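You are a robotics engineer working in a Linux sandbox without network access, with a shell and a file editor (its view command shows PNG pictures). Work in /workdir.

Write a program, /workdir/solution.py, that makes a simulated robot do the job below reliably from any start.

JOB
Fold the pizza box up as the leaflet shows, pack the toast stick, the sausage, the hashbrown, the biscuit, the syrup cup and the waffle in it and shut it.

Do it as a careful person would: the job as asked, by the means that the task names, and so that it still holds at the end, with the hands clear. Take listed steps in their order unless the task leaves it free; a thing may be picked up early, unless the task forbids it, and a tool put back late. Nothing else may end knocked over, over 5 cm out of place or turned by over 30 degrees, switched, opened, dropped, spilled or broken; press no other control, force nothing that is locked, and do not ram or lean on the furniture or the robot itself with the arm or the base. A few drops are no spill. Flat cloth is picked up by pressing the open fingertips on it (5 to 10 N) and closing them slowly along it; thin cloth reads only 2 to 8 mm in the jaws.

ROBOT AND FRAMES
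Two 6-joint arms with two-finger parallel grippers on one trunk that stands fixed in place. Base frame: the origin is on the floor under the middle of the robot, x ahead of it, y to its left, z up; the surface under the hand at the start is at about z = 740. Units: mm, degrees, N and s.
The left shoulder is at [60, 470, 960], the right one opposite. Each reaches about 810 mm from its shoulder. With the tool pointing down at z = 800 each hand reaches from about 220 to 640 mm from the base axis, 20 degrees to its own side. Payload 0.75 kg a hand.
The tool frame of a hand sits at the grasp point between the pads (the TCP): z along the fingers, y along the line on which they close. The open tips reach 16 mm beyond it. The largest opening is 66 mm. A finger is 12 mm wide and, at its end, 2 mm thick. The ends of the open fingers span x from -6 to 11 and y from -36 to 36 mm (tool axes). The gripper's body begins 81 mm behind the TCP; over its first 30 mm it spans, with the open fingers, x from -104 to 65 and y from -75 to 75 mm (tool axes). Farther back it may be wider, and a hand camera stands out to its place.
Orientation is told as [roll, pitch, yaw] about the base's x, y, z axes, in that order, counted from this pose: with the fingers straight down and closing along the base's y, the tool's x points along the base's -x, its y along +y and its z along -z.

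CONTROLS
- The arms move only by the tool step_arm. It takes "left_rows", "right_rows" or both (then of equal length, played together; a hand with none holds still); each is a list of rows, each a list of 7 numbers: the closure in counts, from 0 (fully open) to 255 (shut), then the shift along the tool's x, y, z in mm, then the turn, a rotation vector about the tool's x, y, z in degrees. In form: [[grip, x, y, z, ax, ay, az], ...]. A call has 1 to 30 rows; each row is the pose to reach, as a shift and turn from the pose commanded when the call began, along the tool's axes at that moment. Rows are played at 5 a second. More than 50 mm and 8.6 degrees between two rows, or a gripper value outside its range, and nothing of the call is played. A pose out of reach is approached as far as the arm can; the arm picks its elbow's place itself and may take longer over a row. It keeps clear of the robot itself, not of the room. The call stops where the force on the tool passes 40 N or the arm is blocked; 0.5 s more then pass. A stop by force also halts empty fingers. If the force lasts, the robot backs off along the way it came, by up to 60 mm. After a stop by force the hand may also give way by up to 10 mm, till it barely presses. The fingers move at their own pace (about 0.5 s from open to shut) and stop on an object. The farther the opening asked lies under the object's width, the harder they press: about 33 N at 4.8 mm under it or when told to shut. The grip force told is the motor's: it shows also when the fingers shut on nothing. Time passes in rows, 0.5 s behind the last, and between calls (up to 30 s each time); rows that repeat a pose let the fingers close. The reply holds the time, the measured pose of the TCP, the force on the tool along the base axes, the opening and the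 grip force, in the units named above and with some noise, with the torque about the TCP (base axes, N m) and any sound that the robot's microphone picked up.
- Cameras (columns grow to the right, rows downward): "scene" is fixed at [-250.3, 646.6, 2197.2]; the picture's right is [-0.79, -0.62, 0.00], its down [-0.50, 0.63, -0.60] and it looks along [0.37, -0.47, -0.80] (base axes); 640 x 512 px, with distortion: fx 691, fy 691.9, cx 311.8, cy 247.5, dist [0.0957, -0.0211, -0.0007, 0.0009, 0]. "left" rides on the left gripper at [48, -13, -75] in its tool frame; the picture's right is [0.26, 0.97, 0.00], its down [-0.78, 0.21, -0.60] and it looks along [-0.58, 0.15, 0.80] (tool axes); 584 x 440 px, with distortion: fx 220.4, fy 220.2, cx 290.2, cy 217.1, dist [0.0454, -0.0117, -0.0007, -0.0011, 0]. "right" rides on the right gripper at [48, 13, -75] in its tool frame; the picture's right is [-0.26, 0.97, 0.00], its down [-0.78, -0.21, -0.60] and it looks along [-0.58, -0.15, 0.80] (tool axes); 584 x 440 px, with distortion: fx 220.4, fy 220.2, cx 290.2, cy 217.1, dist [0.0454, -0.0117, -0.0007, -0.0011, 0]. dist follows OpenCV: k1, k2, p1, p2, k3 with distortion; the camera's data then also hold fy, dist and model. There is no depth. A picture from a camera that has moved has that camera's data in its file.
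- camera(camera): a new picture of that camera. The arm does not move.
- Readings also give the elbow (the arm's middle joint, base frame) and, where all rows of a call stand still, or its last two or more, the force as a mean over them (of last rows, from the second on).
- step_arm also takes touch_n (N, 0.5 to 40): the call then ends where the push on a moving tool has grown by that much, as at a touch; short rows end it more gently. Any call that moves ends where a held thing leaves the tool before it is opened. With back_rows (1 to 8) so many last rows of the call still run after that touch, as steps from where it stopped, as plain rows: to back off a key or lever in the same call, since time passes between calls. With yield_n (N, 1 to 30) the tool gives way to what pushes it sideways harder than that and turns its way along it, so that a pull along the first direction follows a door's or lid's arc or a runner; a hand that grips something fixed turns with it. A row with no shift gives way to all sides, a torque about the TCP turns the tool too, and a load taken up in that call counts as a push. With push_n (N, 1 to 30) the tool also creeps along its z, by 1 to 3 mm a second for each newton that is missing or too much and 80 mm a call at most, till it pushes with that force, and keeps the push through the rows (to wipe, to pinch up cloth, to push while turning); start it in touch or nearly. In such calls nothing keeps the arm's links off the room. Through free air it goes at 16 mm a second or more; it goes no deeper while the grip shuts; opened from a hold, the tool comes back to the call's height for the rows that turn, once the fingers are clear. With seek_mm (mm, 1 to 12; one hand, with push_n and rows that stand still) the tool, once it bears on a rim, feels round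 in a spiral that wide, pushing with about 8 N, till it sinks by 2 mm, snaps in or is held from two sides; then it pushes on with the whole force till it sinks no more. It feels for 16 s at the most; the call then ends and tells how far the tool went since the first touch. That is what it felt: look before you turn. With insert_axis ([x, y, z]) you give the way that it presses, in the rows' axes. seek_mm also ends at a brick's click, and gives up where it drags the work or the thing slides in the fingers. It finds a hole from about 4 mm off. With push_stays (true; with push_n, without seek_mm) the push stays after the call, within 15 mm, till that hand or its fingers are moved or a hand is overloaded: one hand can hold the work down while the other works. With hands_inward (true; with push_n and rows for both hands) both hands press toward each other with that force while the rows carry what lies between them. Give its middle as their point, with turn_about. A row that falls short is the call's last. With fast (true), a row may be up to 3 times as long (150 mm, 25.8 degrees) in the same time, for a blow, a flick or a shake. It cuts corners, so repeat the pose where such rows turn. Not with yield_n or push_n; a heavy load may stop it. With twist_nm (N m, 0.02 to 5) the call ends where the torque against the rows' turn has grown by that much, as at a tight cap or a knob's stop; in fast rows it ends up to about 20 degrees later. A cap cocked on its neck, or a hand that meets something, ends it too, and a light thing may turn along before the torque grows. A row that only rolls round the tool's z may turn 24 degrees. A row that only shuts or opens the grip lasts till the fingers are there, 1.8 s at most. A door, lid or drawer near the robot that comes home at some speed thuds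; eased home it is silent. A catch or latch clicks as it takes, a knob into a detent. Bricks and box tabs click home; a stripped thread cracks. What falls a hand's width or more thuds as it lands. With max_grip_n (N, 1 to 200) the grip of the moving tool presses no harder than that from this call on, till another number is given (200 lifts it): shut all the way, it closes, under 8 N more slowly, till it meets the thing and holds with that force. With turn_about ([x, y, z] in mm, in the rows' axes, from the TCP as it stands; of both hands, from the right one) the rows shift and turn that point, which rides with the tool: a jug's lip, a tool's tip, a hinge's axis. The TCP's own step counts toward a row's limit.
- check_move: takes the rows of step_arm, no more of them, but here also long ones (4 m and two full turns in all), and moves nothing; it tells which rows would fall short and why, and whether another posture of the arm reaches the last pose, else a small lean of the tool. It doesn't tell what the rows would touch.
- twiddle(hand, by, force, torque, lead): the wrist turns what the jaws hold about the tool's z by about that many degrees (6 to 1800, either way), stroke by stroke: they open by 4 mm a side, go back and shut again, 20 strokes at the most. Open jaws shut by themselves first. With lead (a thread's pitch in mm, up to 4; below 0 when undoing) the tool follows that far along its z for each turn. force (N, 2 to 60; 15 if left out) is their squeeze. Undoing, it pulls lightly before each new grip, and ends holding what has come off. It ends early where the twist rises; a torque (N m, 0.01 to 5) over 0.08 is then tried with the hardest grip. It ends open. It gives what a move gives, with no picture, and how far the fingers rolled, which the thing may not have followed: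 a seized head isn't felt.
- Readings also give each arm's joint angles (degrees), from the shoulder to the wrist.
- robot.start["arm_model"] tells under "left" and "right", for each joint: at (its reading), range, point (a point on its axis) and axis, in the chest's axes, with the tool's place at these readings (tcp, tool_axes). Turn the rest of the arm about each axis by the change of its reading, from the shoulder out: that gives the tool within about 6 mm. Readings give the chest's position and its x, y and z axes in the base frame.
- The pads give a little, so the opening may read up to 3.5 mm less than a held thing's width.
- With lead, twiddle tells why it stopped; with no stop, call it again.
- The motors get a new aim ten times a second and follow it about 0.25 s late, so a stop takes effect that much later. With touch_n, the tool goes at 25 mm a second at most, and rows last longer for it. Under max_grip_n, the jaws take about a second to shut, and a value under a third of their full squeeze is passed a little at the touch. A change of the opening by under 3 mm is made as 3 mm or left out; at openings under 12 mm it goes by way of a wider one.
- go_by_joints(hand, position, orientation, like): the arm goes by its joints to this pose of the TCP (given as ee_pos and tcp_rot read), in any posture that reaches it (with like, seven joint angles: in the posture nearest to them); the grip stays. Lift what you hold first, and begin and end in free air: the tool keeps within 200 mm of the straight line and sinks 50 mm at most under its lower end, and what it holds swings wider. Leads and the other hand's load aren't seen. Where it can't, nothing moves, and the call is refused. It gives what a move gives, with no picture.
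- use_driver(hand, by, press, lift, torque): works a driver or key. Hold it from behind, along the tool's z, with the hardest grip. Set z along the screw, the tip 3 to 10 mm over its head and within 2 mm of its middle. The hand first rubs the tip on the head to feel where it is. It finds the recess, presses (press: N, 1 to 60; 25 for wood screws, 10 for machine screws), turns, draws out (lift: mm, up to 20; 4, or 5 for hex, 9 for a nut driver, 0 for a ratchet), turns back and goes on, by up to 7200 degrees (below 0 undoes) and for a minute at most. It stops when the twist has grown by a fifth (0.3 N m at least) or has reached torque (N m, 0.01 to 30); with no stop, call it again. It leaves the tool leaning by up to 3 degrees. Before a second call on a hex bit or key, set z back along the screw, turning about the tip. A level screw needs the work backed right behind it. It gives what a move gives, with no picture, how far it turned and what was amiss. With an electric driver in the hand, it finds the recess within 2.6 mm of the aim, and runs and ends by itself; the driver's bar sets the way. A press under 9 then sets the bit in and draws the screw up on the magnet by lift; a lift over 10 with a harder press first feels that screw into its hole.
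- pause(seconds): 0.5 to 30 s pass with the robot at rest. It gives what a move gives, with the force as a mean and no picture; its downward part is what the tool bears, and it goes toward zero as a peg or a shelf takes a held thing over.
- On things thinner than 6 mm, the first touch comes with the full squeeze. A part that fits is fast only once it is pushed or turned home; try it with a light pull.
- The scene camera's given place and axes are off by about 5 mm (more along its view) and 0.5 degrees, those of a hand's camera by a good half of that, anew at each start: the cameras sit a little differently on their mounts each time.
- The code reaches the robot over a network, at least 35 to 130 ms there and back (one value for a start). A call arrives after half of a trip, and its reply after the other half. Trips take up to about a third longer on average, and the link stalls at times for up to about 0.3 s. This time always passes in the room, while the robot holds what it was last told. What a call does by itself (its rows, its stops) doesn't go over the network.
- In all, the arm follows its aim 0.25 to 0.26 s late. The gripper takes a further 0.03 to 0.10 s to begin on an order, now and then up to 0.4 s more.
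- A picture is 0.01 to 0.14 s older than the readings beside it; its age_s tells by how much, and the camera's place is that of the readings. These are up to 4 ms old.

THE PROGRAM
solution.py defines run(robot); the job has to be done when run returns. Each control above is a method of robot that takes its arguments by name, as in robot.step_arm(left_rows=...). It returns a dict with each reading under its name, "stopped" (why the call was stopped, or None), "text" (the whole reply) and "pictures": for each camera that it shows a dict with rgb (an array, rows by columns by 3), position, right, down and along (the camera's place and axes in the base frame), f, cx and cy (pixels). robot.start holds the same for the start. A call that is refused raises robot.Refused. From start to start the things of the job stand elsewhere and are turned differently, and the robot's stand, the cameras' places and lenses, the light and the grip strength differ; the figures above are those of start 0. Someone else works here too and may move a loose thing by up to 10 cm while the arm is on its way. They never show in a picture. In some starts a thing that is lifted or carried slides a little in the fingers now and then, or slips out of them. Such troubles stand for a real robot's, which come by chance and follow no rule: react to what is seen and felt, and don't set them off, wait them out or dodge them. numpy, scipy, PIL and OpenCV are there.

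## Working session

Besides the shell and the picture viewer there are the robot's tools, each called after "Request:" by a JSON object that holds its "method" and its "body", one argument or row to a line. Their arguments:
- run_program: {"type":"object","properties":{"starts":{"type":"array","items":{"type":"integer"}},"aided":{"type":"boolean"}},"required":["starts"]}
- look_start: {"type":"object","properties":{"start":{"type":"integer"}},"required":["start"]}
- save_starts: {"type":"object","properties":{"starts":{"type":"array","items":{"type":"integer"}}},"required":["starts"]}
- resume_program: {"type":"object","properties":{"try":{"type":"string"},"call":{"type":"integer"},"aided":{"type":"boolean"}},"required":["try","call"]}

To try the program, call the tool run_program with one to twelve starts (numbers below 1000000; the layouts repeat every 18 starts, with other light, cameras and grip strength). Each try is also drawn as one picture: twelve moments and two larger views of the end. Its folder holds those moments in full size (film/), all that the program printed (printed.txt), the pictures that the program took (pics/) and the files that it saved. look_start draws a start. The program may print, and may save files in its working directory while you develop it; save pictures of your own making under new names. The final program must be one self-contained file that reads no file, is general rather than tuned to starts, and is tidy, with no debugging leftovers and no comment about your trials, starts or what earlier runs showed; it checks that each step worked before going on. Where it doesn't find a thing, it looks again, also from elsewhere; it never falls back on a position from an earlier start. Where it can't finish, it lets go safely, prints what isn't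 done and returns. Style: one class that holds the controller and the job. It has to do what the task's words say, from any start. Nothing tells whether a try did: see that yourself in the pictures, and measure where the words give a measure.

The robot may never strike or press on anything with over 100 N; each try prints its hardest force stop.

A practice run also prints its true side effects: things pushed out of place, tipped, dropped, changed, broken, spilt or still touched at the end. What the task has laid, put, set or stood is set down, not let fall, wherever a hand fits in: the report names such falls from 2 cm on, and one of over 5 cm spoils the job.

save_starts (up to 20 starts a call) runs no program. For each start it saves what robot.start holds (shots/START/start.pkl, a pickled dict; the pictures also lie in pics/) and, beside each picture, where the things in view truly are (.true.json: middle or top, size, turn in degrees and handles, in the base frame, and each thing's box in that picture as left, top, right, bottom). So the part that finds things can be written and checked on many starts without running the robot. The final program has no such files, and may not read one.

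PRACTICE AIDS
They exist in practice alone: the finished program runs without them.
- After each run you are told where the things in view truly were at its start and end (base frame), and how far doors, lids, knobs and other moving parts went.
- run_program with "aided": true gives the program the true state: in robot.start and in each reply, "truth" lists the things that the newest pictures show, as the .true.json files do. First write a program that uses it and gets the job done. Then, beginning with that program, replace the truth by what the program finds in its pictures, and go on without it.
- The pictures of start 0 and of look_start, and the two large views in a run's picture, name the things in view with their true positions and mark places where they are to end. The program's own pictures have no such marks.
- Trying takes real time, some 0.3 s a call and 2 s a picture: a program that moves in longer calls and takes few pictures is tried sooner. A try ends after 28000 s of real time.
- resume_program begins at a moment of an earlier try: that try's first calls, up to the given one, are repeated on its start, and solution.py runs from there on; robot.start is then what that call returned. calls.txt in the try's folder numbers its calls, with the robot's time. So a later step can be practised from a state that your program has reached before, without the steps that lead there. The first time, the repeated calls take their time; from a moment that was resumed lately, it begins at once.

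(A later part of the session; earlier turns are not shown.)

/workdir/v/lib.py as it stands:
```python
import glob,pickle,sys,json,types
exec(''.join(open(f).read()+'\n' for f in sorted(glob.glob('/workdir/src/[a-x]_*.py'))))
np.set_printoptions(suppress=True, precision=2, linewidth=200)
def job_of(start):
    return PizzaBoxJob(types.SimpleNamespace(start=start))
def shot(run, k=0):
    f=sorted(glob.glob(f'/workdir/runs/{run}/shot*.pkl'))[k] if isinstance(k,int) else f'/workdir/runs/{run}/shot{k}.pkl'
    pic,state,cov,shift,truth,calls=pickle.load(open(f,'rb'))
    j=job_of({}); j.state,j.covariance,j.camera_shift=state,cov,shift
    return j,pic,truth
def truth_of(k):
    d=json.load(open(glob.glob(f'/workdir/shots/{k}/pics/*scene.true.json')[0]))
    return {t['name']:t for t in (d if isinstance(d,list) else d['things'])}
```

```bash
cd /workdir; cat src/c_wplace.py src/x_job.py
```

```text
    # ------------------------------------------------------------------ finding the box and moving it

    def look(self, camera="right", least=16):
        self.observe(self.shoot(camera), least)

    def angle(self, name):
        """A fold's angle; 0 while it is in doubt."""
        return self.state[FOLD[name]] * (self.covariance[FOLD[name], FOLD[name]] < 7 ** 2)

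    def disturb(self, name, angle):
        """Notes that a panel is being worked on, and should end at about that angle."""
        self.assume(name, angle, 11)
        self.forget(BOX, [5, 5, 2])
        for other in CREASES:
            self.forget(FOLD[other], 3 * (self.state[FOLD[other]] > 20) * (name in family(other)))

    def park(self, hand):
        if np.linalg.norm(self.pose(hand)[0] - PARKED[hand]) > 30:
            self.travel(hand, PARKED[hand], DOWN, OPEN)

    def view(self, point, heading):
        """Brings the right hand near a point of the box's frame, with its camera turned about that way."""
        tip = self.at(*point)
        radial = (tip - SHOULDER["right"]) * [1, 1, 0]
        tip += X * excess(BEAM + 115 - tip[0]) - unit(radial) * excess(np.linalg.norm(radial) - 520)
        tools = (turn(Z * (self.state[BOX][2] + heading + extra)) @ DOWN for extra in (0, 20, -20, 40, -40))
        tool = next((tool for tool in tools if self.reaches("right", tip, tool, 6)), DOWN)
        self.travel("right", tip, tool, OPEN)

    def relocate(self):
        """Finds the box anew. The right hand's camera has the first look while the lid lies flat."""
        flat = self.state[FOLD["back"]] < 15
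        self.park("left")
        self.forget(BOX, [40, 40, 12])
        for camera in ("right", "scene")[::1 if flat else -1]:
            if camera == "scene":
                self.park("right")
            else:
                self.view((10, -80, 210 if flat else 260), 0)
            with suppress(Failed):
                return self.look(camera, least=55)
        raise Failed("the box can't be found")

    def best_place(self, costs, bother):
        """Among poses of the box, the one at which one of these ways of doing a step costs least.

        A cost is a function of `spot`, which tells where a point of the box lies in each pose; moving the box
        at all costs `bother`.
        Returns the pose, the side wall by which to move the box there, and the best way's index.
        """
        walls = [side for side in SIDES if self.angle(side) > 66]
        steps = np.arange(-20, 21) * 12.0
        moves = np.stack(np.meshgrid(steps, steps, np.arange(-10, 11) * 6.0 if walls else [0.0]), -1).reshape(-1, 3)
        moving = moves.any(1)

        def spot(x, y, share=1.0):
            poses = self.state[BOX] + moves * share
            cos, sin = np.cos(np.radians(poses[:, 2])), np.sin(np.radians(poses[:, 2]))
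            return poses[:, :2] + np.stack([cos * x - sin * y, sin * x + cos * y], -1)

        edges = self.local(self.edge_points(self.state, EDGE_PLACE))
        front, standing = max(edges[:, 1].max(), 104) + 2, edges[edges[:, 2] > 15][::6, :2]
        rim = np.concatenate([np.linspace(a, b, 8) for s in (1, -1) for a, b in (
            ((0, front), (s * 95, front)), ((s * 95, front), (s * 150, min(front - 45, 150))),
            ((s * 150, min(front - 45, 150)), (s * 150, -100)), ((s * 150, -100), (s * 136, -325)),
            ((s * 136, -325), (s * 40, -395)))])
        room, *midway = (np.min([on_map(self.room, spot(*point, share)) for point in rim], 0)
                         for share in (1, 0.35, 0.7))
        tightest = np.min([room, *midway], 0)
        total = (3 * moving * excess(18 - room) + 30 * excess(min(room[~moving][0] - 3, 8) - tightest)
                 + 3 * excess(60 - np.minimum(*(on_map(self.support, spot(0, y)) for y in (0, -160))))
                 + excess(110 - np.min([spot(*point)[:, 0] for point in rim[::4]], 0))
                 + 3 * excess(BEAM - 15 - np.min([spot(*point)[:, 0] for point in [(0, 0), *standing]], 0))
                 + 1.5 * excess(np.abs(wrap(self.state[BOX][2] + moves[:, 2] + 8)) - 52)
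                 + bother * moving + 0.04 * np.linalg.norm(moves * [1, 1, 3], axis=1))
        handles = np.array([self.upright_cost(spot(SIDES[side] * 99, -30), 90) + self.upright_cost(
            spot(SIDES[side] * 99, -30, 0), 90) for side in walls] or [0 * total])
        ways = np.array([cost(spot) for cost in costs])
        total += handles.min(0) * moving + ways.min(0)
        best = total.argmin()
        self.log("place", moves[best], round(total[best]), round(ways[:, best].min()), "now", round(total[~moving][0]), "room", round(room[best]))
        return self.state[BOX] + moves[best], walls and walls[handles[:, best].argmin()], ways[:, best].argmin()

    @staticmethod
    def upright_cost(places, span):
        """The cost of working at these places with the right hand upright, when it is that wide."""
        reach = np.linalg.norm(places - SHOULDER["right"][:2], axis=-1)
        return 2 * (excess(BEAM + span - places[:, 0]) + excess(reach - 555) + excess(250 - reach))

    def crease_cost(self, name, along, spot):
        """The cost of raising a panel there. The arm is stiffest across its own plane, and a push
        within that plane changes the force on the pin."""
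        _, point, axis, _ = PANELS[name]
        origin, axis, out = point + np.abs(axis[:2]) * along, axis[:2], np.cross(Z, axis)[:2]
        radial = spot(*origin) - SHOULDER["right"][:2]
        reach = np.linalg.norm(radial, axis=1)
        cosine = np.clip((radial * (spot(*origin + out) - spot(*origin))).sum(1) / reach, -1, 1)
        angle = np.degrees(np.arccos(cosine))
        margin = np.minimum(
            np.interp(angle, [0, 15, 30, 45, 105, 120, 135, 180], [450, 490, 525, 535, 500, 450, 410, 395]) - reach,
            reach - np.interp(angle, [0, 30, 60, 120, 180], [320, 260, 220, 230, 300]))
        nearest = np.min([spot(*origin + out * a + axis * b)[:, 0] for a, b in (
            (105, 30), (105, -30), (25, 110), (25, -110), (-150, 60), (-150, -60))], 0)
        return (22000 * np.abs(cosine) / reach + 2 * excess(20 - margin) + 2 * excess(BEAM + 5 - nearest)
                + 3 * excess(20 - on_map(self.support, spot(*origin + out * 60))))

    def make_room(self, *costs):
        """Slides the box to where one of these ways of doing a step is easiest; tells which."""
        for count in range(4):
            goal, wall, way = self.best_place(costs, 16 + 14 * count)
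            if count == 3 or np.array_equal(goal, self.state[BOX]):
                return way
            if wall:
                self.shift(wall, goal)
            else:
                self.drag(goal)
            self.relocate()

    def drag(self, goal):
        """Presses both fingertips on the middle of the flat blank and slides it to a place."""
        way = vec(*(goal - self.state[BOX])[:2], 0)
        start, tool = self.at(0, -85, CARD), self.tool(-Z, Y)
        self.travel("right", start + Z * 10, tool, OPEN)
        self.press("right", (start, tool, OPEN), 7)
        before = self.pose("right")[0]
        self.bear("right", [(start + way * 1.15, tool, OPEN)], unit(way) * 2.5 - Z * 7, speed=8, rows=7)
        self.state[BOX][:2] += 0.87 * (self.pose("right")[0] - before)[:2]
        self.move("right", (self.pose("right")[0] + Z * 10, tool), speed=5)

    def shift(self, side, goal):
        """Takes a side wall between the fingers and slides the box to a pose."""
        start = self.state[BOX].copy()

        def pose(place, height, sense, width):
            axes = turn(Z * place[2])
            return (vec(*place[:2], TABLE + height) + axes @ vec(SIDES[side] * 99, -30, 0),
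                    axes @ turn(Z * 90 * sense) @ DOWN, width)

        sense = min((1, -1), key=lambda sense: self.strain("right", [pose(p, 28, sense, 0) for p in (start, goal)]))
        self.travel("right", *pose(start, 28, sense, 50))
        self.squeeze = 200.0
        self.grip("right", 0, rows=2)
        if not 0.8 < self.opening() < 5:
            self.disturb(side, 60)
            raise Failed("the side wall isn't between the fingers")
        before = self.pose("right")
        count = 1 + int(abs(goal[2] - start[2]) / 4)
        self.move("right", *[pose(start + (goal - start) * k / count, 29, sense, 0) for k in range(1, count + 1)],
                  speed=16)
        after = self.pose("right")
        yaw = turn_of(after[1] @ before[1].T)[2]
        self.state[BOX] = [*(after[0] + turn(Z * yaw) @ (self.at(0, 0, 0) - before[0]))[:2], start[2] + yaw]
        self.grip("right", 50, rows=2)
        self.squared.add(side)
        if self.angle(side) < 86:
            self.assume(side, 86, 2)

    # ------------------------------------------------------------------ the job

    def get_ready(self):
        """Clears the view, finds the blank and maps the table."""
        first = dict(self.reading["pictures"]["scene"], name="scene")
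        for hand in HANDS:
            self.anchor(hand)
        self.play({hand: self.track(hand, [(PARKED[hand], DOWN)], 45) for hand in HANDS})
        picture = self.shoot("scene")
        self.find_blank(picture)
        self.learn_colours([picture])
        self.observe(picture)
        self.map_table([picture, dict(first, rgb=tinted(first["rgb"], self.gains["scene"]))])

    def survey_right(self):
        """Learns how the right hand and its camera sit, from views of the blank."""
        pictures = []
        for (x, y, z), along, yaw in (((-20, -300, 130), (0, 0, -1), 10), ((-20, -200, 130), (0, -0.3, -1), 80),
                                      ((-50, -60, 130), (0.3, 0, -1), 0), ((0, -60, 130), (0, 0.3, -1), -70),
                                      ((-90, -120, 70), (0, 0, -1), 90)):
            tip = self.at(x, y, z)
            self.travel("right", tip + X * excess(BEAM + 110 - tip[0]), self.tool(along, turn(Z * yaw) @ Y), height=0)
            pictures.append(self.shoot("right"))
        self.calibrate(pictures)

    def fold_sides(self):
        self.fold_all(self.stand_up, self.crease_cost, [(side, along) for side in SIDES for along in (-60, 0, 65)])

    def fold_ears(self):
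        self.relocate()
        self.fold_all(self.fold_ear, self.ear_cost, [
            (f"{side} {end} ear", (s, e)) for side, s in SIDES.items() for end, e in (("front", 1), ("back", -1))])

    def fold_front_wall(self):
        self.fold_all(self.stand_up, self.crease_cost, [("inner", 0)])
        self.attempt(self.close_front, tries=5)
        self.attempt(self.relocate, tries=2)

    def close_front(self):
        for side, s in SIDES.items():
            if side not in self.squared:
                self.make_room(lambda spot: self.upright_cost(spot(s * 99, -30), 90))
            if side not in self.squared:
                self.shift(side, self.state[BOX].copy())
                self.relocate()
        self.make_room(self.front_cost)
        self.park("right")
        if "left" not in self.wood:
            self.survey_left()
        self.mark("ready")
        self.fold_front()
        for name, angle in TRAY.items():
            self.assume(name, angle, FIXED)

    def fold_wings(self):
        self.fold_all(self.stand_up, self.crease_cost,
                      [(side + " wing", along) for side in SIDES for along in (-225, -265, -305)])
        self.fold_all(self.stand_up, self.crease_cost, [("flap", 0)])

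    def fold_back(self):
        self.make_room(self.back_cost)
        self.travel("right", self.at(0, -200, 150 + 130 * (self.lid_angle() > 15)), self.tool(-Z, Y))
        pinning = self.pin_tray()
        if self.lid_angle() < 15:
            for side in SIDES:
                self.tuck_ear(side)
        self.raise_back()
        self.move("left", pinning(8), speed=4)
        self.move("left", pinning(75), speed=20)
        self.relocate()
        if self.lid_angle() < 35:
            raise Failed("the lid doesn't stay up")

    def shut(self):
        self.park("right")
        self.shut_lid()
        self.relocate()
        if self.lid_angle() < 172:
            raise Failed("the lid doesn't stay shut")

    def run(self):
        """Does the steps in turn; where one can't be done, says what is left."""
        steps = [("finding the blank", self.get_ready),
                 ("looking at the blank", partial(self.attempt, self.survey_right, tries=2)),
                 ("folding the side walls", self.fold_sides),
                 ("folding the ears", self.fold_ears),
                 ("folding the front wall", self.fold_front_wall),
                 ("folding the wings and the flap", self.fold_wings),
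                 ("raising the back wall and the lid", partial(self.attempt, self.fold_back, tries=3)),
                 ("packing the foods", self.pack),
                 ("shutting the lid", partial(self.attempt, self.shut, tries=3))]
        for count, (_, step) in enumerate(steps):
            if count < getattr(self, "stage", 0): continue  # dev
            try:
                step()
                self.stage = count + 1; self.mark(f"stage{count + 1}")
            except (Failed, self.robot.Refused) as trouble:
                with suppress(Failed, self.robot.Refused):
                    self.let_go()
                print(f"Stopped because {trouble}. Not done: " + ", ".join(name for name, _ in steps[count:]) + ".")
                return
        print("The box is folded, packed and shut.")
```

```bash
cd /workdir; cat src/d_fold.py
```

```text
    # ------------------------------------------------------------------ folding

    def opening(self, hand="right"):
        return self.reading[hand + "_width"]

    def fingertips(self, hand, sense):
        """Where the pinning fingertip and the working one are."""
        tip, tool = self.pose(hand)
        half = tool[:, 1] * sense * self.opening(hand) / 2
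        return tip - half, tip + half

    @staticmethod
    def spanning(pinning, working, down, sense):
        """The pose and opening with the fingertips at two points and the fingers about along `down`."""
        across = unit(working - pinning)
        along = unit(down - across * (down @ across))
        return ((pinning + working) / 2, np.array([np.cross(across * sense, along), across * sense, along]).T,
                np.linalg.norm(working - pinning))

    def crease(self, name, along):
        """A crease that lies on the table, with the hand's easiest way of standing astride it."""
        parent, (x, y), axis, _ = PANELS[name]
        y -= 3.4 * (name == "inner")
        origin, out = self.at(*vec(x, y, 0) + np.abs(axis) * along), self.way(*np.cross(Z, axis))
        tilts = (0, 10, -10, 18, -18) if self.angle(name) > FLAT else (0,)
        walled = name in ("inner", "flap")  # the gripper's body leans over the side walls or the wings
        aside = np.cross(Z, out) * 19 * walled
        options = [Crease(origin + aside * sense, out, sense, tilt, lean)
                   for sense in (1, -1) for tilt in tilts for lean in ((34, 24) if walled else (STEEPEST, 36, 24))]
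        return min(options, key=lambda crease: abs(crease.tilt) / 3 - 4 * crease.lean + self.strain(
            "right", [self.astride(crease, 5, CARD, lean, 50) for lean in np.linspace(-5, crease.lean, 7)]))

    @staticmethod
    def astride(crease, inset, height, lean, width):
        """The pose with one fingertip that far inside a crease and that high, the other outside it."""
        lean = turn(np.cross(crease.out, Z) * lean)
        across, along = lean @ crease.out, lean @ turn(crease.out * crease.tilt) @ -Z
        side = np.cross(across * crease.sense, along)
        lift = TIP_THICKNESS * max(across[2], 0) + TIP_WIDTH / 2 * abs(side[2])
        return (crease.origin - crease.out * inset + Z * (height + lift) + across * width / 2,
                np.array([side, across * crease.sense, along]).T, width)

    def inset(self, crease):
        """How far inside the crease the pinning fingertip is."""
        return (crease.origin - self.fingertips("right", crease.sense)[0]) @ crease.out

    def pin(self, crease, inset):
        """Feels for the table with one fingertip and pins the card with the other; returns the lean at
        which the first just clears the table."""
        low = OPEN * np.sin(np.radians(5))
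        self.press("right", self.astride(crease, inset, low, -5, OPEN), 12)
        table = self.fingertips("right", crease.sense)[1][2]
        self.bear("right", [self.astride(crease, inset, CARD, lean, OPEN) for lean in (-2.6, 0)], -Z * PIN)
        card = self.fingertips("right", crease.sense)[0][2]
        self.tell(f"table {table - TABLE:.2f} card {card - table:.2f}")
        return np.degrees((table + 0.6 - card) / (OPEN - 4))

    def pinned(self, crease, inset, steps, push=PIN, pull=0.0, tighter=0.0, speed=7.0):
        """With one fingertip pressed on the card, goes through these leans and openings. A pull inward
        takes the squeeze off that fingertip, so that it doesn't slide."""
        self.bear("right", [(*self.astride(crease, inset, CARD, lean, width)[:2], width - tighter)
                            for lean, width in steps], -Z * push - crease.out * pull, speed)

    def follow(self, crease, inset):
        """The crease as it lies to the pinning fingertip, wherever that has slid to."""
        shift = (self.fingertips("right", crease.sense)[0] + crease.out * inset - crease.origin) * [1, 1, 0]
        self.force["right"][:2] = self.load["right"][:2]
        return crease._replace(origin=crease.origin + shift)

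    def pinch(self, crease, inset, lean, span, length, push):
        """Shuts the jaws from that span on; tells whether they stop at the panel's edge. A steep
        panel doesn't stop them: it rises along the outer finger."""
        while span > inset + 0.35 * length:
            self.pinned(crease, inset, [(lean, span - 5 * (lean > 20))] * 2, push, pull=2, tighter=10, speed=60)
            self.tell(f"pinch {span:.1f} inset {self.inset(crease):.1f}")
            if self.opening() > span - 8:
                return True
            span = self.opening() - 1
        return False

    def roll(self, crease, inset, leans, length, push):
        """The outer fingertip, which holds the panel's edge, lifts it as the hand rolls over the pinning one."""
        held = self.opening()
        angle = np.arccos(min((held - inset) / length, 1))
        ahead = angle + np.arcsin(inset / length * np.sin(np.radians(leans)))
        spans = held + length * (np.cos(ahead) - np.cos(angle)) - inset * (1 - np.cos(np.radians(leans)))
        steps = list(zip(leans, spans))
        for part, force in ((steps[:-9], push), (steps[-9:-5], PIN + 3), (steps[-5:], PIN + 1)):
            self.pinned(crease, inset, part, min(push, force), pull=2, tighter=10, speed=60)
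        self.peek(f"rolled {leans[-1]:.0f} {spans[-1]:.1f} inset {self.inset(crease):.1f}")

    def raise_panel(self, name, crease, panel):
        """Takes a low panel's edge with one fingertip and rolls it up; tells if it got so steep that it could be leant over."""
        angle, length = self.angle(name), panel.length
        inset, level = min(OPEN - 4 - length * np.cos(np.radians(angle)), 16), -1.5
        self.move("right", self.astride(crease, inset, 12, level if angle > FLAT else -5, OPEN), speed=15)
        self.settle("right")
        if angle > FLAT:
            self.press("right", self.astride(crease, inset, CARD, level, OPEN), PIN)
            self.squeeze, push = 8.5, PIN + 2
        else:
            level = self.pin(crease, inset) - 0.4  # the fingertip holds best at the very foot of the edge
            self.squeeze, push = 13.0, PIN + 9
            self.pinned(crease, inset, [(level, OPEN)] * 2, push)
        inset = self.inset(crease)
        self.disturb(name, angle + panel.gain)
        self.state[BOX][:2] -= 4 * crease.out[:2]
        lean, steep = level, True
        if self.pinch(crease, inset, level, inset + length * np.cos(np.radians(angle)), length, push):
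            lean = crease.lean
            start = [level + 1, level + 3] if angle > FLAT else np.linspace(level + 0.3, 1, 5)
            self.roll(crease, inset, np.r_[start, np.linspace(3.5, lean, 12)], length, push)
            steep = angle > 15 and not self.pinch(crease, inset, lean, self.opening() - 1, length, PIN)
        leant = steep and angle > 15
        if leant:
            self.squeeze = 12.0
            self.pinned(crease, inset, [(max(lean, 20), inset + 6), (crease.lean, 0.67 * inset + 2)], 12,
                        tighter=6, speed=4)
            self.peek("leant")
            self.assume(name, panel.leant, 11)
            self.pinned(crease, inset, [(crease.lean * 0.65, inset + 12), (0, inset + 32)], 8, speed=7)
        else:
            self.pinned(crease, inset, [(max(lean - 5, level), (self.opening() + OPEN) / 2),
                                        (max(lean - 12, level), OPEN), (level, OPEN)], 11, speed=60)
        return self.follow(crease, inset), leant

    @staticmethod
    def reaching(inset, angle):
        """The lean and opening that put the outer fingertip on a panel that stands at that angle."""
        a, radius = np.radians(angle), 0.7 * inset
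        out = inset + TIP_THICKNESS + radius * np.cos(a) + CARD / 2 * np.sin(a)
        up = radius * np.sin(a) - CARD / 2 * (1 + np.cos(a))
        return np.degrees(np.arctan2(up, out)), np.hypot(out, up) - TIP_THICKNESS

    def flatten(self, name, crease, length, last):
        """Pins the card as far inside a raised panel as the jaws span, and holds the panel bent over to an angle."""
        inset = min(length + 4, OPEN - length * np.cos(np.radians(self.angle(name))) - 6)
        self.move("right", self.astride(crease, inset, 60, -1, OPEN), self.astride(crease, inset, 8, -1, OPEN), speed=15)
        self.settle("right")
        self.press("right", self.astride(crease, inset, CARD, -1, OPEN), PIN)
        inset = self.inset(crease)
        self.disturb(name, lasting(last, HOLD) - 4)
        sweep = [self.reaching(inset, angle) for angle in np.linspace(85, last, 7)]
        self.squeeze = 15.0
        self.pinned(crease, inset, sweep, PIN + 3, speed=6)
        self.peek(f"swept {last:.0f} inset {inset:.1f} {self.inset(crease):.1f}")
        self.call("pause", seconds=HOLD)
        self.pinned(crease, inset, sweep[-2::-1] + [(0, OPEN)], 8, speed=6)
        return self.follow(crease, inset)

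    def stand_up(self, name, along):
        """Raises a flat panel and bends it over so far that it springs back to about upright."""
        panel = STANDING[name.split()[-1]]
        bend, bent = panel.bend, False
        for count in range(14):
            inset = 18 + 1.3 * excess(self.state[FOLD[name]] - 38)  # so that the camera sees the panel's inner face
            try:
                for height in (150, 62)[not count:]:
                    hover = self.astride(self.crease(name, along), inset * (height < 100), height, 0, OPEN)
                    self.travel("right", *hover, height=TABLE + (62 if count else 110))
                    self.look()
            except Failed:
                self.relocate()
                self.travel("right", *self.astride(self.crease(name, along), inset, 62, 0, OPEN))
            angle, crease = self.angle(name), self.crease(name, along)
            self.log("crease", name, along, crease.sense, crease.tilt, crease.lean, round(angle))
            if bent and angle >= panel.least:
                return
            if angle < 50 or not bend:
                crease, leant = self.raise_panel(name, crease, panel)
                bent = leant and not bend
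            else:
                bend = min(bend + 10 * bent, 175)
                crease, bent = self.flatten(name, crease, panel.length, bend), True
            inset, width = self.inset(crease), self.width["right"]
            self.move("right", self.astride(crease, inset, 8, 0, width),
                      self.astride(crease, inset + (OPEN - width) / 2, 14, 0, OPEN), speed=15)
        raise Failed(f"the {name} panel doesn't stand")

    def retreat(self, hand):
        """Stops pressing, lets go, turns the hand upright over its lower fingertip and lifts it clear."""
        self.squeeze = 200.0
        tip, tool = self.pose(hand)
        self.aim[hand], self.effort[hand], self.width[hand] = self.joints(hand), np.zeros(6), self.opening(hand)
        half = tool[:, 1] * np.copysign(0.5, tool[2, 1])
        lower, wide = tip - half * self.opening(hand) + Z * 4, np.clip(self.opening(hand) + 15, 30, OPEN)
        upright = turn(unit(np.cross(tool[:, 2], -Z)) * max(np.degrees(np.arccos(-tool[2, 2])) - 8, 0))
        if not self.reaches(hand, tip + Z * 95, upright @ tool, 2):
            upright = np.eye(3)
        self.move(hand, (tip + Z, tool), (tip + Z * 2.5, tool), (tip + Z * 4, tool), (lower + half * wide, tool, wide),
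                  speed=4)
        tip = lower + upright @ half * wide
        self.move(hand, (tip, upright @ tool), (tip + Z * excess(TABLE + 95 - tip[2]), upright @ tool), speed=20)

    def withdraw(self, hand):
        """Lets go and draws the hand back along its fingers."""
        tip, tool = self.pose(hand)
        self.aim[hand], self.effort[hand] = self.joints(hand), np.zeros(6)
        width = min(self.opening(hand) + 25 * (self.opening(hand) > 0.8), OPEN)
        self.move(hand, (tip, tool, width))
        with suppress(Failed):
            self.move(hand, (tip - tool[:, 2] * 65, tool), speed=12)

    def let_go(self):
        """Frees both hands from whatever they hold or touch."""
        for hand in HANDS:
            tip = self.pose(hand)[0]
            self.trim[hand] = np.zeros(6)
            if tip[2] < TABLE + 65 and self.opening(hand) > 0.8:
                self.retreat(hand)
            elif np.linalg.norm(tip - PARKED[hand]) > 30:
                self.withdraw(hand)

    def attempt(self, step, *arguments, tries=6):
        """Does a step; where it goes wrong, lets go, finds the box anew and tries again."""
        for count in range(tries):
            try:
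                if count:
                    self.relocate()
                return step(*arguments)
            except (Failed, self.robot.Refused) as trouble:
                self.log("RETRY", step.__name__, trouble)
                self.let_go()
                if count == tries - 1:
                    raise

    def fold_all(self, fold, cost, ways):
        """Folds some panels, the easiest first; a way is a panel's name and where to work on it."""
        tried = dict.fromkeys(ways, 0)

        def fold_easiest():
            left = list(tried)
            way = left[self.make_room(*[lambda spot, way=way: cost(*way, spot) + 8 * tried[way] for way in left])]
            tried[way] += 1
            fold(*way)
            return way[0]

        while tried:
            done = self.attempt(fold_easiest)
            tried = {way: count for way, count in tried.items() if way[0] != done}
            self.mark(done.replace(" ", "_"))

    def ear_cost(self, name, corner, spot):
        pin = spot(corner[0] * 76, corner[1] * 60)
        return self.upright_cost(pin, 140) + 5 * excess(40 - on_map(self.support, pin))

    def fold_ear(self, name, corner):
        """One fingertip pins the floor near the corner while the hand turns and shuts the ear against it.

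        The other fingertip leads its finger: a push at the ear's top would lean the wall in and run the ear aground.
        """
        s, e = corner

        def pose(sense, heading, width, height=0.0):
            cos, sin = np.cos(np.radians(heading)), np.sin(np.radians(heading))
            pinning = self.at(s * 76, e * 66, CARD + height)
            lead = np.interp(heading, [-20, 25], [0.24, 0]) * self.way(-s * cos, -e * sin, 0)
            return self.spanning(pinning, pinning + unit(self.way(-s * sin, e * cos, 0.07)) * width, lead - Z, sense)

        sweep = ((-58, OPEN), (-27, 60), (-8, 53), (14, 35), (33, 18), (52, CARD + 2))
        pose = partial(pose, min((1, -1), key=lambda sense: self.strain("right", [pose(sense, *step) for step in sweep])))
        self.travel("right", *pose(*sweep[0], 62))
        self.settle("right", tries=2)
        self.move("right", pose(*sweep[0], 8), speed=14)
        self.press("right", pose(*sweep[0]), PIN + 3)
        self.disturb(name, 74 + 8 * (e > 0))
        self.state[FOLD[PANELS[name][0]]], yaw = 77, self.state[BOX][2]
        self.squared.discard(PANELS[name][0])
        self.squeeze = 20.0
        self.bear("right", [pose(*step) for step in sweep[1:]], -Z * (PIN + 3))
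        self.peek("ear over")
        if e > 0:
            self.call("pause", seconds=HOLD)
        self.bear("right", [pose(45, 30), pose(40, OPEN)], -Z * 12, speed=9)
        self.peek("ear free")
        self.move("right", pose(40, OPEN, 10), pose(40, OPEN, 70), speed=25)
        self.relocate()
        if self.state[FOLD[name]] < 50 or abs(self.state[BOX][2] - yaw) > 8:
            raise Failed(f"the {name} isn't folded in")
        self.assume(name, 74 + 8 * (e > 0), 4)
```

```bash
cd /workdir; cat src/e_walls.py
```

```text
    # ------------------------------------------------------------------ the front wall

    def outside(self, sense, slant, y, z, lean, width):
        """The left hand's pose with its outer fingertip there, leaning out over the front wall and along it."""
        axes = turn(self.way(-lean, 0, 0)) @ turn(self.way(0, -slant, 0))
        across, along = axes @ self.way(0, 1, 0), axes @ -Z
        return (self.at(0, y, z) - across * width / 2,
                np.array([np.cross(across * sense, along), across * sense, along]).T, width)

    def holding_floor(self, height=0.0):
        """The right hand's pose with both fingertips on the back of the floor."""
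        return self.at(0, -62, CARD + 1.5 + height), self.tool((0, 0.4, -1), (-1, 0, 0)), 56.0

    def front_cost(self, spot):
        """The cost of working on the front wall with the left hand, while the right one holds the floor."""
        wall = spot(0, 101.5)
        ahead, toward = spot(0, 102.5) - wall, SHOULDER["left"][:2] - wall
        reach = np.linalg.norm(toward, axis=1)
        bearing = np.degrees(np.arctan2(ahead[:, 0] * toward[:, 1] - ahead[:, 1] * toward[:, 0], (ahead * toward).sum(1)))
        return (0.4 * excess(reach - 540) + 2 * excess(reach - 690) + 1.2 * excess(np.abs(bearing - 35) - 8)
                + 2 * excess(BEAM + 105 - np.minimum(wall[:, 0], spot(0, -100)[:, 0] + 10))
                + 3 * excess(15 - on_map(self.room, spot(0, 175))) + 3 * excess(25 - on_map(self.support, spot(0, 165))))

    def survey_left(self):
        """Learns how the left hand and its camera sit, from views of the box's front."""
        toward = (self.at(0, 100, 0) - SHOULDER["left"]) * [1, 1, 0]
        out, pictures = unit(toward), []
        for back, side, lean, yaw, height in ((150, 0, 10, 0, 170), (110, 50, 30, 60, 160), (110, -10, 30, -60, 160),
                                              (50, 20, 38, -90, 150), (50, 20, 38, 90, 150)):
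            tip = SHOULDER["left"] + out * min(np.linalg.norm(toward) - back, 560 + 3.3 * lean) + np.cross(Z, out) * side
            tool = turn(np.cross(out, Z) * lean) @ turn(Z * (np.degrees(np.arctan2(out[1], out[0])) + yaw)) @ DOWN
            self.travel("left", vec(max(tip[0], BEAM + 130), tip[1], TABLE + height), tool, height=0)
            pictures.append(self.shoot("left"))
        self.calibrate(pictures)

    def fold_front(self):
        """The left hand raises the front wall and bends the inner wall over the ears, while the right one holds the floor."""
        raised = int(self.state[FOLD["front"]] > 35)

        def arc(radius, angle):
            a = np.radians(angle)
            return 101.5 + radius * np.cos(a), 1.5 + radius * np.sin(a), np.interp(angle, [15, 85], [33 + 21 * raised, 54]), OPEN

        rise = [arc(*place) for place in ((49, 16), (48, 32), (47, 46), (45, 60), (44, 72), (43, 82), (42, 88))][raised:]
        way_in = [(y, z, *rise[0][2:]) for y, z in (
            ((185, 70), (165, 48)) if raised else ((200, 85), (204, 38), (191, 24), (178, 11)))]

        def cost(sense, slant):
            steps = way_in + [(160, 1, 33, OPEN)] * (not raised) + rise + [(103, 40, 52, 20), (150, 80, 50, 50)]
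            return (self.strain("left", [self.outside(sense, slant, *step) for step in steps])
                    + abs(slant) / 2 + excess(BEAM + 105 + 1.7 * slant - self.at(0, 100, 0)[0]) / 2)

        sense, slant = min(product((1, -1), range(-16, 25, 4)), key=lambda way: cost(*way))
        self.log("front", sense, slant, cost(sense, slant))
        if cost(sense, slant) == np.inf:
            raise Failed("the left hand can't reach the front wall")

        def outside(y, z, lean, width):
            return self.outside(sense, slant, y, z + self.table_felt, lean, width)

        def fingertip():
            """The outer fingertip's y and z."""
            return self.local(self.fingertips("left", sense)[1])[1:] - [0, self.table_felt]

        def go(step, inward=0.0, down=0.0, speed=4):
            self.state[BOX][:2] = (self.pose("right")[0] - held)[:2]
            self.move("left", (*outside(*step), self.way(0, -inward, -down)), speed=speed)
            self.tell(f"go {np.round(step)} {fingertip()}", "left")

        self.travel("left", *outside(*way_in[0]))
        with suppress(Failed):
            self.look("left")
        self.travel("right", *self.holding_floor(12))
        self.settle("right")
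        self.press("right", self.holding_floor(), 18)
        held = self.pose("right")[0] - self.at(0, 0, 0)
        self.move("left", outside(*way_in[1]), speed=14)
        self.settle("left")
        if not raised:
            self.move("left", *[outside(*step) for step in way_in[2:]], speed=7)
            self.slip_under(outside, fingertip)
        for step in rise:
            go(step)
            self.strive("left")
        self.effort["left"][:] = 0
        for y in (101, 98, 95, 92):
            go((y, *rise[-1][1:]), 5)
            if vec(*self.reading["left_contact_force"]) @ self.way(0, 1, 0) > 5.5:
                break
        else:
            raise Failed("the front wall isn't up")
        for name, angle in (("front", 52), ("top", 20), ("inner", 66)):
            self.assume(name, angle, 9)
        wall = fingertip()[0]
        self.squeeze, down = 15.0, 0.0
        for width in (OPEN, 54, 45, 37, 30, 24, 20):
            go((wall, 41, 52, width), 4, down, speed=2)
            down = np.clip(down + 0.7 * (fingertip()[1] - 41) + 1.5, 0, 12)
        if self.opening("left") > 34 or abs(fingertip()[0] - wall) > 9:
            raise Failed("the inner wall doesn't bend over")
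        self.latch_front(outside, fingertip)

    def slip_under(self, outside, fingertip):
        """Brings the outer fingertip under the front wall. A wall that lies flat is first lifted by its edge."""
        def arc(radius, angle):
            return outside(101.5 + radius * np.cos(np.radians(angle)), 1.5 + radius * np.sin(np.radians(angle)), 33, OPEN)

        def radius():
            return np.linalg.norm(fingertip() - [101.5, 1.5])

        self.press("left", outside(173, 1.2, 33, OPEN), 7)
        if abs(fingertip()[1] - 1.2) > 14:
            raise Failed("the left hand doesn't get down beside the front wall")
        self.table_felt += fingertip()[1] - 1.2
        edge = 163
        for _ in range(4):
            self.move("left", outside(edge + 8, 2.2, 33, OPEN), speed=4)
            for y in np.arange(edge + 2, edge - 17, -3.0):
                self.move("left", (*outside(y, 1.7, 33, OPEN), -Z), speed=3)
                self.tell(f"feel {y} {fingertip()}", "left")
                if fingertip()[0] > y + 3.5:
                    break
            else:
                return
            edge = fingertip()[0]
            for angles in ((0, 2, 4, 7), (10, 13), (16, 19), (23, 28, 33), (38, 43, 48)):
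                held = radius()
                if held < edge - 101.5 - 5:
                    break
                self.move("left", *[(*arc(held, a), turn(self.way(a, 0, 0)) @ self.way(0, -9, 2)) for a in angles], speed=5)
                self.tell(f"lift {fingertip()}", "left")
                top = angles[-1]
            self.move("left", *[arc(edge - 101.5 + 8, a) for a in np.linspace(top, 6, 4)], speed=6)
        raise Failed("the front wall doesn't come up")

    def latch_front(self, outside, fingertip):
        """The right hand pushes the inner wall's foot to the slots; the left one presses it down till its tabs click.

        The left hand holds the wall near its top: a hold lower down would tip the box over.
        """
        wall = fingertip()[0]

        def pushing(y, z):
            return self.pushing(-X, 0, fingertip()[0] - 103 + y, z, 42, 44.0)

        def push(foot, outward, down):
            self.play({"right": self.track("right", [(*pushing(*foot), self.way(0, outward, -outward / 3))], 4, least=3),
                       "left": self.track("left", [(*outside(wall, 41, 52, 20), self.way(0, -3 - outward, -down))], 4, least=3)})
            self.tell(f"push {foot} {outward}"); self.tell(f"press {down} {fingertip()}", "left")

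        self.clicks = 0
        self.move("left", (*outside(wall, 41, 52, 20), self.way(0, -3, -11)))
        self.mark("clamped")
        self.move("right", self.holding_floor(4), speed=3)
        self.move("right", self.holding_floor(70), pushing(56, 84), speed=14)
        self.settle("right", tries=2)
        for foot, outward in (((58, 58), 0), ((60, 40), 1), ((68, 30), 3), ((77, 23), 5), ((85, 19), 7), ((93, 17), 7)):
            push(foot, outward, 10)
        self.squeeze = 200.0
        for outward in (7, 10, 13):
            for down in range(12, 46, 3):
                push((93, 17), outward, down)
                if self.clicks or np.linalg.norm(self.reading["left_contact_force"]) > 31:
                    break
            self.call("pause", seconds=3 if self.clicks else HOLD)
            push((93, 17), outward, 8)
            if self.clicks:
                break
        push((78, 22), 0, 4)
        self.move("right", pushing(26, 62), speed=14)
        y, z = fingertip()
        self.move("left", outside(y + 2, z, 52, 29), outside(y + 5, z, 52, 45), speed=1.5)
        self.tell("loose", "left")
        self.move("left", outside(150, 80, 50, 50), speed=12)
        if not self.clicks:
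            raise Failed("the front wall's tabs aren't in their slots")

    # ------------------------------------------------------------------ the lid

    def lid_pose(self, back, lid):
        """The lid's rotation and shift with the back wall and the lid folded that far."""
        state = self.state.copy()
        state[LID] = back, lid
        return panel_poses(state)["lid"]

    def back_cost(self, spot):
        """The cost of holding the tray with the left hand while the right one works on the lid."""
        reach = np.linalg.norm(spot(0, 20) - SHOULDER["left"][:2], axis=1)
        return (0.3 * excess(reach - 580) + 2 * excess(reach - 690) + 2 * excess(BEAM + 110 - spot(0, 20)[:, 0])
                + 3 * excess(90 - on_map(self.support, spot(0, 0)))
                + self.upright_cost(spot(88, -80), 0) + self.upright_cost(spot(-88, -80), 90)
                + np.minimum(*(self.upright_cost(spot(s * 92, 65), 90) + self.upright_cost(spot(s * 92, -330), 80)
                               for s in (1, -1))))

    def pin_tray(self):
        """The left hand presses both fingertips on the floor or, where it can't reach that, on the front wall's top."""
        def pose(sense, place, lean, yaw, height=0.0):
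            return (self.at(*place) + Z * height,
                    turn(Z * yaw) @ turn(self.way(-lean, 0, 0)) @ self.tool(-Z, X * sense), OPEN)

        def cost(way):
            strain = self.strain("left", [pose(*way, 70), pose(*way)])
            if strain == np.inf:
                return strain
            middles, radii = arm_balls("left", inverse("left", *pose(*way)[:2]), OPEN)
            gap = min(clearance(middles[6:], radii[6:], walls), (middles[:, 2] - radii)[12:].min() - TABLE - 22)
            return strain + 3 * excess(9 - gap) + abs(way[3]) / 10 + way[1][1] / 5 + 1.6 * way[1][2]

        walls = self.solids(["front", "inner", *SIDES])
        way = min([*product((1, -1), product((-20, 0, 20), (22, 34, 46), [CARD + 2]), (22, 30, 38), range(-30, 31, 10)),
                   *product((1, -1), [(0, 98, 58)], (25, 35, 45), (-5, 0, 5))], key=cost)
        self.log("pin tray", way)
        self.travel("left", *pose(*way, 12))
        self.settle("left")
        self.press("left", pose(*way), 20 if way[1][2] < 10 else 12)
        return partial(pose, *way)

    def tuck_ear(self, side):
        """Squeezes a back ear toward its side wall, so that it no longer sticks out over the back wall."""
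        s = SIDES[side]

        def pose(sense, angle, radius, height=0.0):
            cos, sin = np.cos(np.radians(angle)), np.sin(np.radians(angle))
            behind = self.at(s * (96.5 - radius * sin + 3 * cos), -98 - radius * cos - 3 * sin, 12 + height)
            outside = self.at(s * np.interp(angle, [80, 160], [120, 108]), -57, 12 + height)
            return self.spanning(behind + unit(outside - behind) * min(np.linalg.norm(outside - behind), OPEN),
                                 behind, -Z, sense)

        sweep = ((45, 24), (80, 27), (110, 31), (135, 35), (163, 38))
        pose = partial(pose, min((1, -1), key=lambda sense: self.strain("right", [pose(sense, *step) for step in sweep])))
        self.travel("right", *pose(*sweep[0], 55))
        self.settle("right")
        self.move("right", pose(*sweep[0]), speed=9)
        self.peek("behind ear")
        self.squeeze = 15.0
        self.move("right", *[pose(*step) for step in sweep[1:]], speed=5)
        self.peek("tucked")
        self.call("pause", seconds=HOLD)
        self.move("right", *[pose(*step) for step in sweep[-2:0:-1]], speed=8)
        self.move("right", pose(*sweep[1], 60), speed=20)
        self.peek("ear free")
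        self.state[FOLD[side + " back ear"]] = 92

    def raise_back(self):
        """Takes a wing between the fingers and bends first the back wall and then the lid, so that the lid stays up."""
        def pose(s, sense, back, lid, width=0.0, height=0.0):
            rotation, shift = self.lid_pose(back, lid)
            return (rotation @ vec(s * 90.5, -262, 22 + height) + shift,
                    rotation @ turn(X * 45) @ turn(Y * -3 * s) @ turn(Z * 90 * sense) @ DOWN, width)

        start = self.state[LID]
        up = list(np.linspace(start + [8, 3], (86, 3), 9))
        over = list(np.linspace(up[-1], (34, 58), 6)[1:])
        way = min(product((1, -1), (1, -1)), key=lambda way: self.strain(
            "right", [pose(*way, *angles) for angles in [start] + up + over]))
        self.log("wing", way, self.strain("right", [pose(*way, *angles) for angles in [start] + up + over]))
        pose = partial(pose, *way)
        self.travel("right", *pose(*start, 40, 45))
        self.settle("right")
        self.move("right", pose(*start, 40), speed=12)
        self.squeeze = 14.0
        self.grip("right", 0, rows=5)
        self.peek("wing held")
        if not 0.8 < self.opening() < 5:
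            raise Failed("the wing isn't between the fingers")
        self.expect_lid(35, 30)
        for swing in (up, over):
            for angles in swing:
                self.move("right", pose(*angles), speed=8)
                self.strive("right")
            self.call("pause", seconds=HOLD)
        self.move("right", pose(40, 40), pose(42, 26), speed=8)
        self.peek("lowered")
        self.grip("right", 30, rows=2)
        self.peek("let go")
        tip, tool, _ = pose(42, 26)
        self.move("right", (tip - tool[:, 2] * 70, tool), speed=15)
        self.peek("lid free")

    def lid_angle(self):
        """How far the lid has turned from the table; it is shut at 180."""
        return self.state[FOLD["back"]] + self.state[FOLD["lid"]]

    def expect_lid(self, back, lid):
        self.state[LID] = back, lid
        self.forget(LID, [5, 15])
        self.forget(BOX, [6, 6, 2])

    def pushing(self, closing, yaw, y, z, lean, width=0.0):
        """A hand's pose with its tip there, leaning back from it and then turned by a yaw."""
        return self.at(0, y, z), turn(Z * yaw) @ turn(self.way(lean, 0, 0)) @ self.tool(-Z, closing), width

    def push_lid(self, speed, **poses):
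        """Takes the lid one step on. It gives way easily, unless it is caught on something."""
        tracks = {hand: self.track(hand, [pose], speed) for hand, pose in poses.items()}
        rows = max(map(len, tracks.values()))
        self.play({hand: self.track(hand, [pose], speed, least=rows) for hand, pose in poses.items()})
        miss = np.linalg.norm(self.pose("right")[0] - poses["right"][0])
        self.peek(f"push {self.local(poses['right'][0])[1:]} miss {miss:.1f}", "left")
        if miss > 5 and np.linalg.norm(self.reading["right_contact_force"]) > 12:
            raise Failed("the lid is caught")

    def shut_lid(self):
        """The right hand pushes the lid over and down, while the left one tucks the flap in behind the front wall.

        The push begins at the lid's crease and sets the back wall upright first: else the wings catch on the back ears.
        """
        rotation, shift = self.lid_pose(*self.state[LID])
        _, rear, top = self.local(rotation @ vec(0, -346, 0) + shift)
        arc = [(-101.5 - 66 * np.cos(np.radians(a)), 1.5 + 66 * np.sin(np.radians(a)), np.interp(a, [45, 92], [60, 42]))
               for a in np.linspace(np.clip(self.state[FOLD["back"]] + 10, 33, 70), 93, 6)]
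        approach = [(min(rear, arc[0][0]) - 40, 80, arc[0][2]), (arc[0][0] - 22, arc[0][1] + 2, arc[0][2])]
        over = arc + [(-84, 77, 35), (-57, 88, 25)]
        down = [(-20, 93, 20), (-8, 84, 20), (1, 76, 20), (6, 69, 20), (8, 55, 20)]
        tuck = [(135, 140), (112, 135), (79, 108), (82, 86), (85, 68), (88, 66)]
        ways = [(closing, yaw) for closing in (Y, -Y) for yaw in range(-45, 16, 15)]
        pushing = partial(self.pushing, *min(ways, key=lambda way: abs(way[1]) / 2 + self.strain(
            "right", [self.pushing(*way, *step) for step in approach + over + down], alone=True)))
        closing, yaw, lean = min(product((Y, -Y), range(-45, 46, 15), (-48, -40)), key=lambda way: abs(way[1]) / 3 + way[2] + self.strain(
            "left", [self.pushing(*way[:2], *place, way[2]) for place in tuck + [(105, 32)]], alone=True))
        guiding = partial(self.pushing, closing, yaw, lean=lean)
        self.log("shut", pushing.args, closing, yaw, lean, self.lid_angle(), self.strain("right", [pushing(*step) for step in approach + over + down], alone=True), self.strain("left", [guiding(*place) for place in tuck + [(105, 32)]], alone=True))
        self.squeeze = 10.0
        self.travel("left", *guiding(*tuck[0]))
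        self.move("left", guiding(130, 60), guiding(116, 32), speed=14)
        self.settle("left")
        self.move("left", guiding(106, 32), speed=4)
        self.travel("right", *pushing(*approach[0]), height=TABLE + min(top, 200) + 40)
        self.move("right", pushing(*approach[1]), speed=10)
        self.settle("right", tries=2)
        self.peek("behind", "left")
        self.expect_lid(80, 60)
        for step in over:
            self.push_lid(6, right=pushing(*step))
        self.move("left", guiding(135, 45), guiding(*tuck[0]), guiding(*tuck[1]), speed=14)
        self.push_lid(4, right=pushing(*down[0]))
        for hand in HANDS:
            self.settle(hand, tries=2)
        self.snap("left", "before")
        self.move("left", guiding(*tuck[2]), speed=4)
        self.settle("left", tries=2)
        self.snap("left", "tucked"); self.tell("tucked", "left")
        for step, place in zip(down[1:], tuck[3:]):
            self.push_lid(3, right=pushing(*step), left=guiding(*place))
            self.tell("guide", "left")
        self.snap("left", "in")
        self.move("left", guiding(110, 76), guiding(140, 110), speed=8)
        self.peek("left off", "left")
        self.press("right", pushing(*down[-1]), 6)
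        self.peek("pressed", "left")
        self.call("pause", seconds=HOLD)
        self.move("right", pushing(8, 70, 20), speed=3)
        self.peek("eased", "left")
        self.move("right", pushing(-20, 160, 20), speed=15)
        self.peek("released", "left")
        self.expect_lid(88, 91)
```

```bash
cd /workdir; cat v/t23.py; cat mock.sh; cat v/t14.py
```

```text
exec(open('/workdir/v/lib.py').read())
cams=[(-250,646,2197),(-40,305,1598),(-440,-890,1614),(274,105,1822),(-352,-1101,2162),(74,734,1760),(108,-665,2118),(412,-515,1821),(150,-250,1850),(-18,-482,2138)]
pts=np.array([(x,y,TABLE) for x in range(240,600,20) for y in range(-560,360,20)],float)
def hid(hand,tip,cam):
    r=(vec(*tip)-SHOULDER[hand]); q=inverse(hand,vec(*tip),DOWN)
    if q is None or (np.minimum(q-JOINT_LOW,JOINT_HIGH-q)).min()<4: return -1
    el,wr,_,_,_=links(hand,q); m,rad=arm_balls(hand,q,OPEN)
    m=np.vstack([m,np.linspace(SHOULDER[hand],el,6),np.linspace(wr,vec(*tip)+Z*100,3)]); rad=np.r_[rad,np.full(9,45)]
    ray=unit(pts-cam); d=m-cam
    off=np.linalg.norm(d[None]-(ray@d.T)[...,None]*ray[:,None],axis=2)
    return round(100*(off<rad).any(1).mean())
for hand,c in (('left',[(290,470,1000),(190,700,1060),(220,620,1060),(250,470,1150),(230,280,1100),(60,760,1060)]),('right',[(190,-700,1060),(290,-470,1000),(60,-760,1060),(330,-700,1000),(230,-280,1100),(-100,-700,1060),(420,-700,950)])):
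    for tip in c: print(hand,tip,[hid(hand,tip,vec(*cam)) for cam in cams])
#!/bin/bash
# mock.sh [x]
cd /workdir; export OMP_NUM_THREADS=1 OPENBLAS_NUM_THREADS=1
(timeout 560 python3 v/mockall.py "${A:-[0,1,2,3,4,5,6,7,8]}" $1 > /tmp/m1.txt 2>&1 &  timeout 560 python3 v/mockall.py "${B:-[9,10,11,12,13,14,15,16,17]}" $1 > /tmp/m2.txt 2>&1; wait)
cat /tmp/m1.txt /tmp/m2.txt | grep -vE 'The box is folded|^$|^ ' | awk '!s[$0]++' | cut -c1-170
import sys
exec(open('/workdir/v/lib.py').read())
tiles=[]
for d in sys.argv[1:]:
    m=pickle.load(open(f'/workdir/runs/{d}/mark_stage1.pkl','rb'))
    pic=pickle.load(open(sorted(glob.glob(f'/workdir/runs/{d}/shot*.pkl'))[0],'rb'))[0]
    j=job_of({}); j.__dict__.update(m)
    v=j.top_view(pic,TABLE,MAP_CORNER,MAP_SIZE,MAP_STEP/2.5)[...,::-1].copy()
    r=cv2.resize(np.float32(j.room),None,fx=2.5,fy=2.5); s=cv2.resize(np.float32(j.support),None,fx=2.5,fy=2.5)
    v[np.abs(s)<2]=(255,0,0); v[np.abs(r)<2]=(0,255,0)
    for x in range(0,1000,100):
        for y in range(-1000,700,100): cv2.circle(v,(int((y+1100)/2),int(x/2)),3 if y else 5,(255,255,255) if x!=400 else (0,0,255),-1)
    tiles.append(v[::-1,::-1].copy())
cv2.imwrite('v/a.png',np.vstack(tiles))
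```

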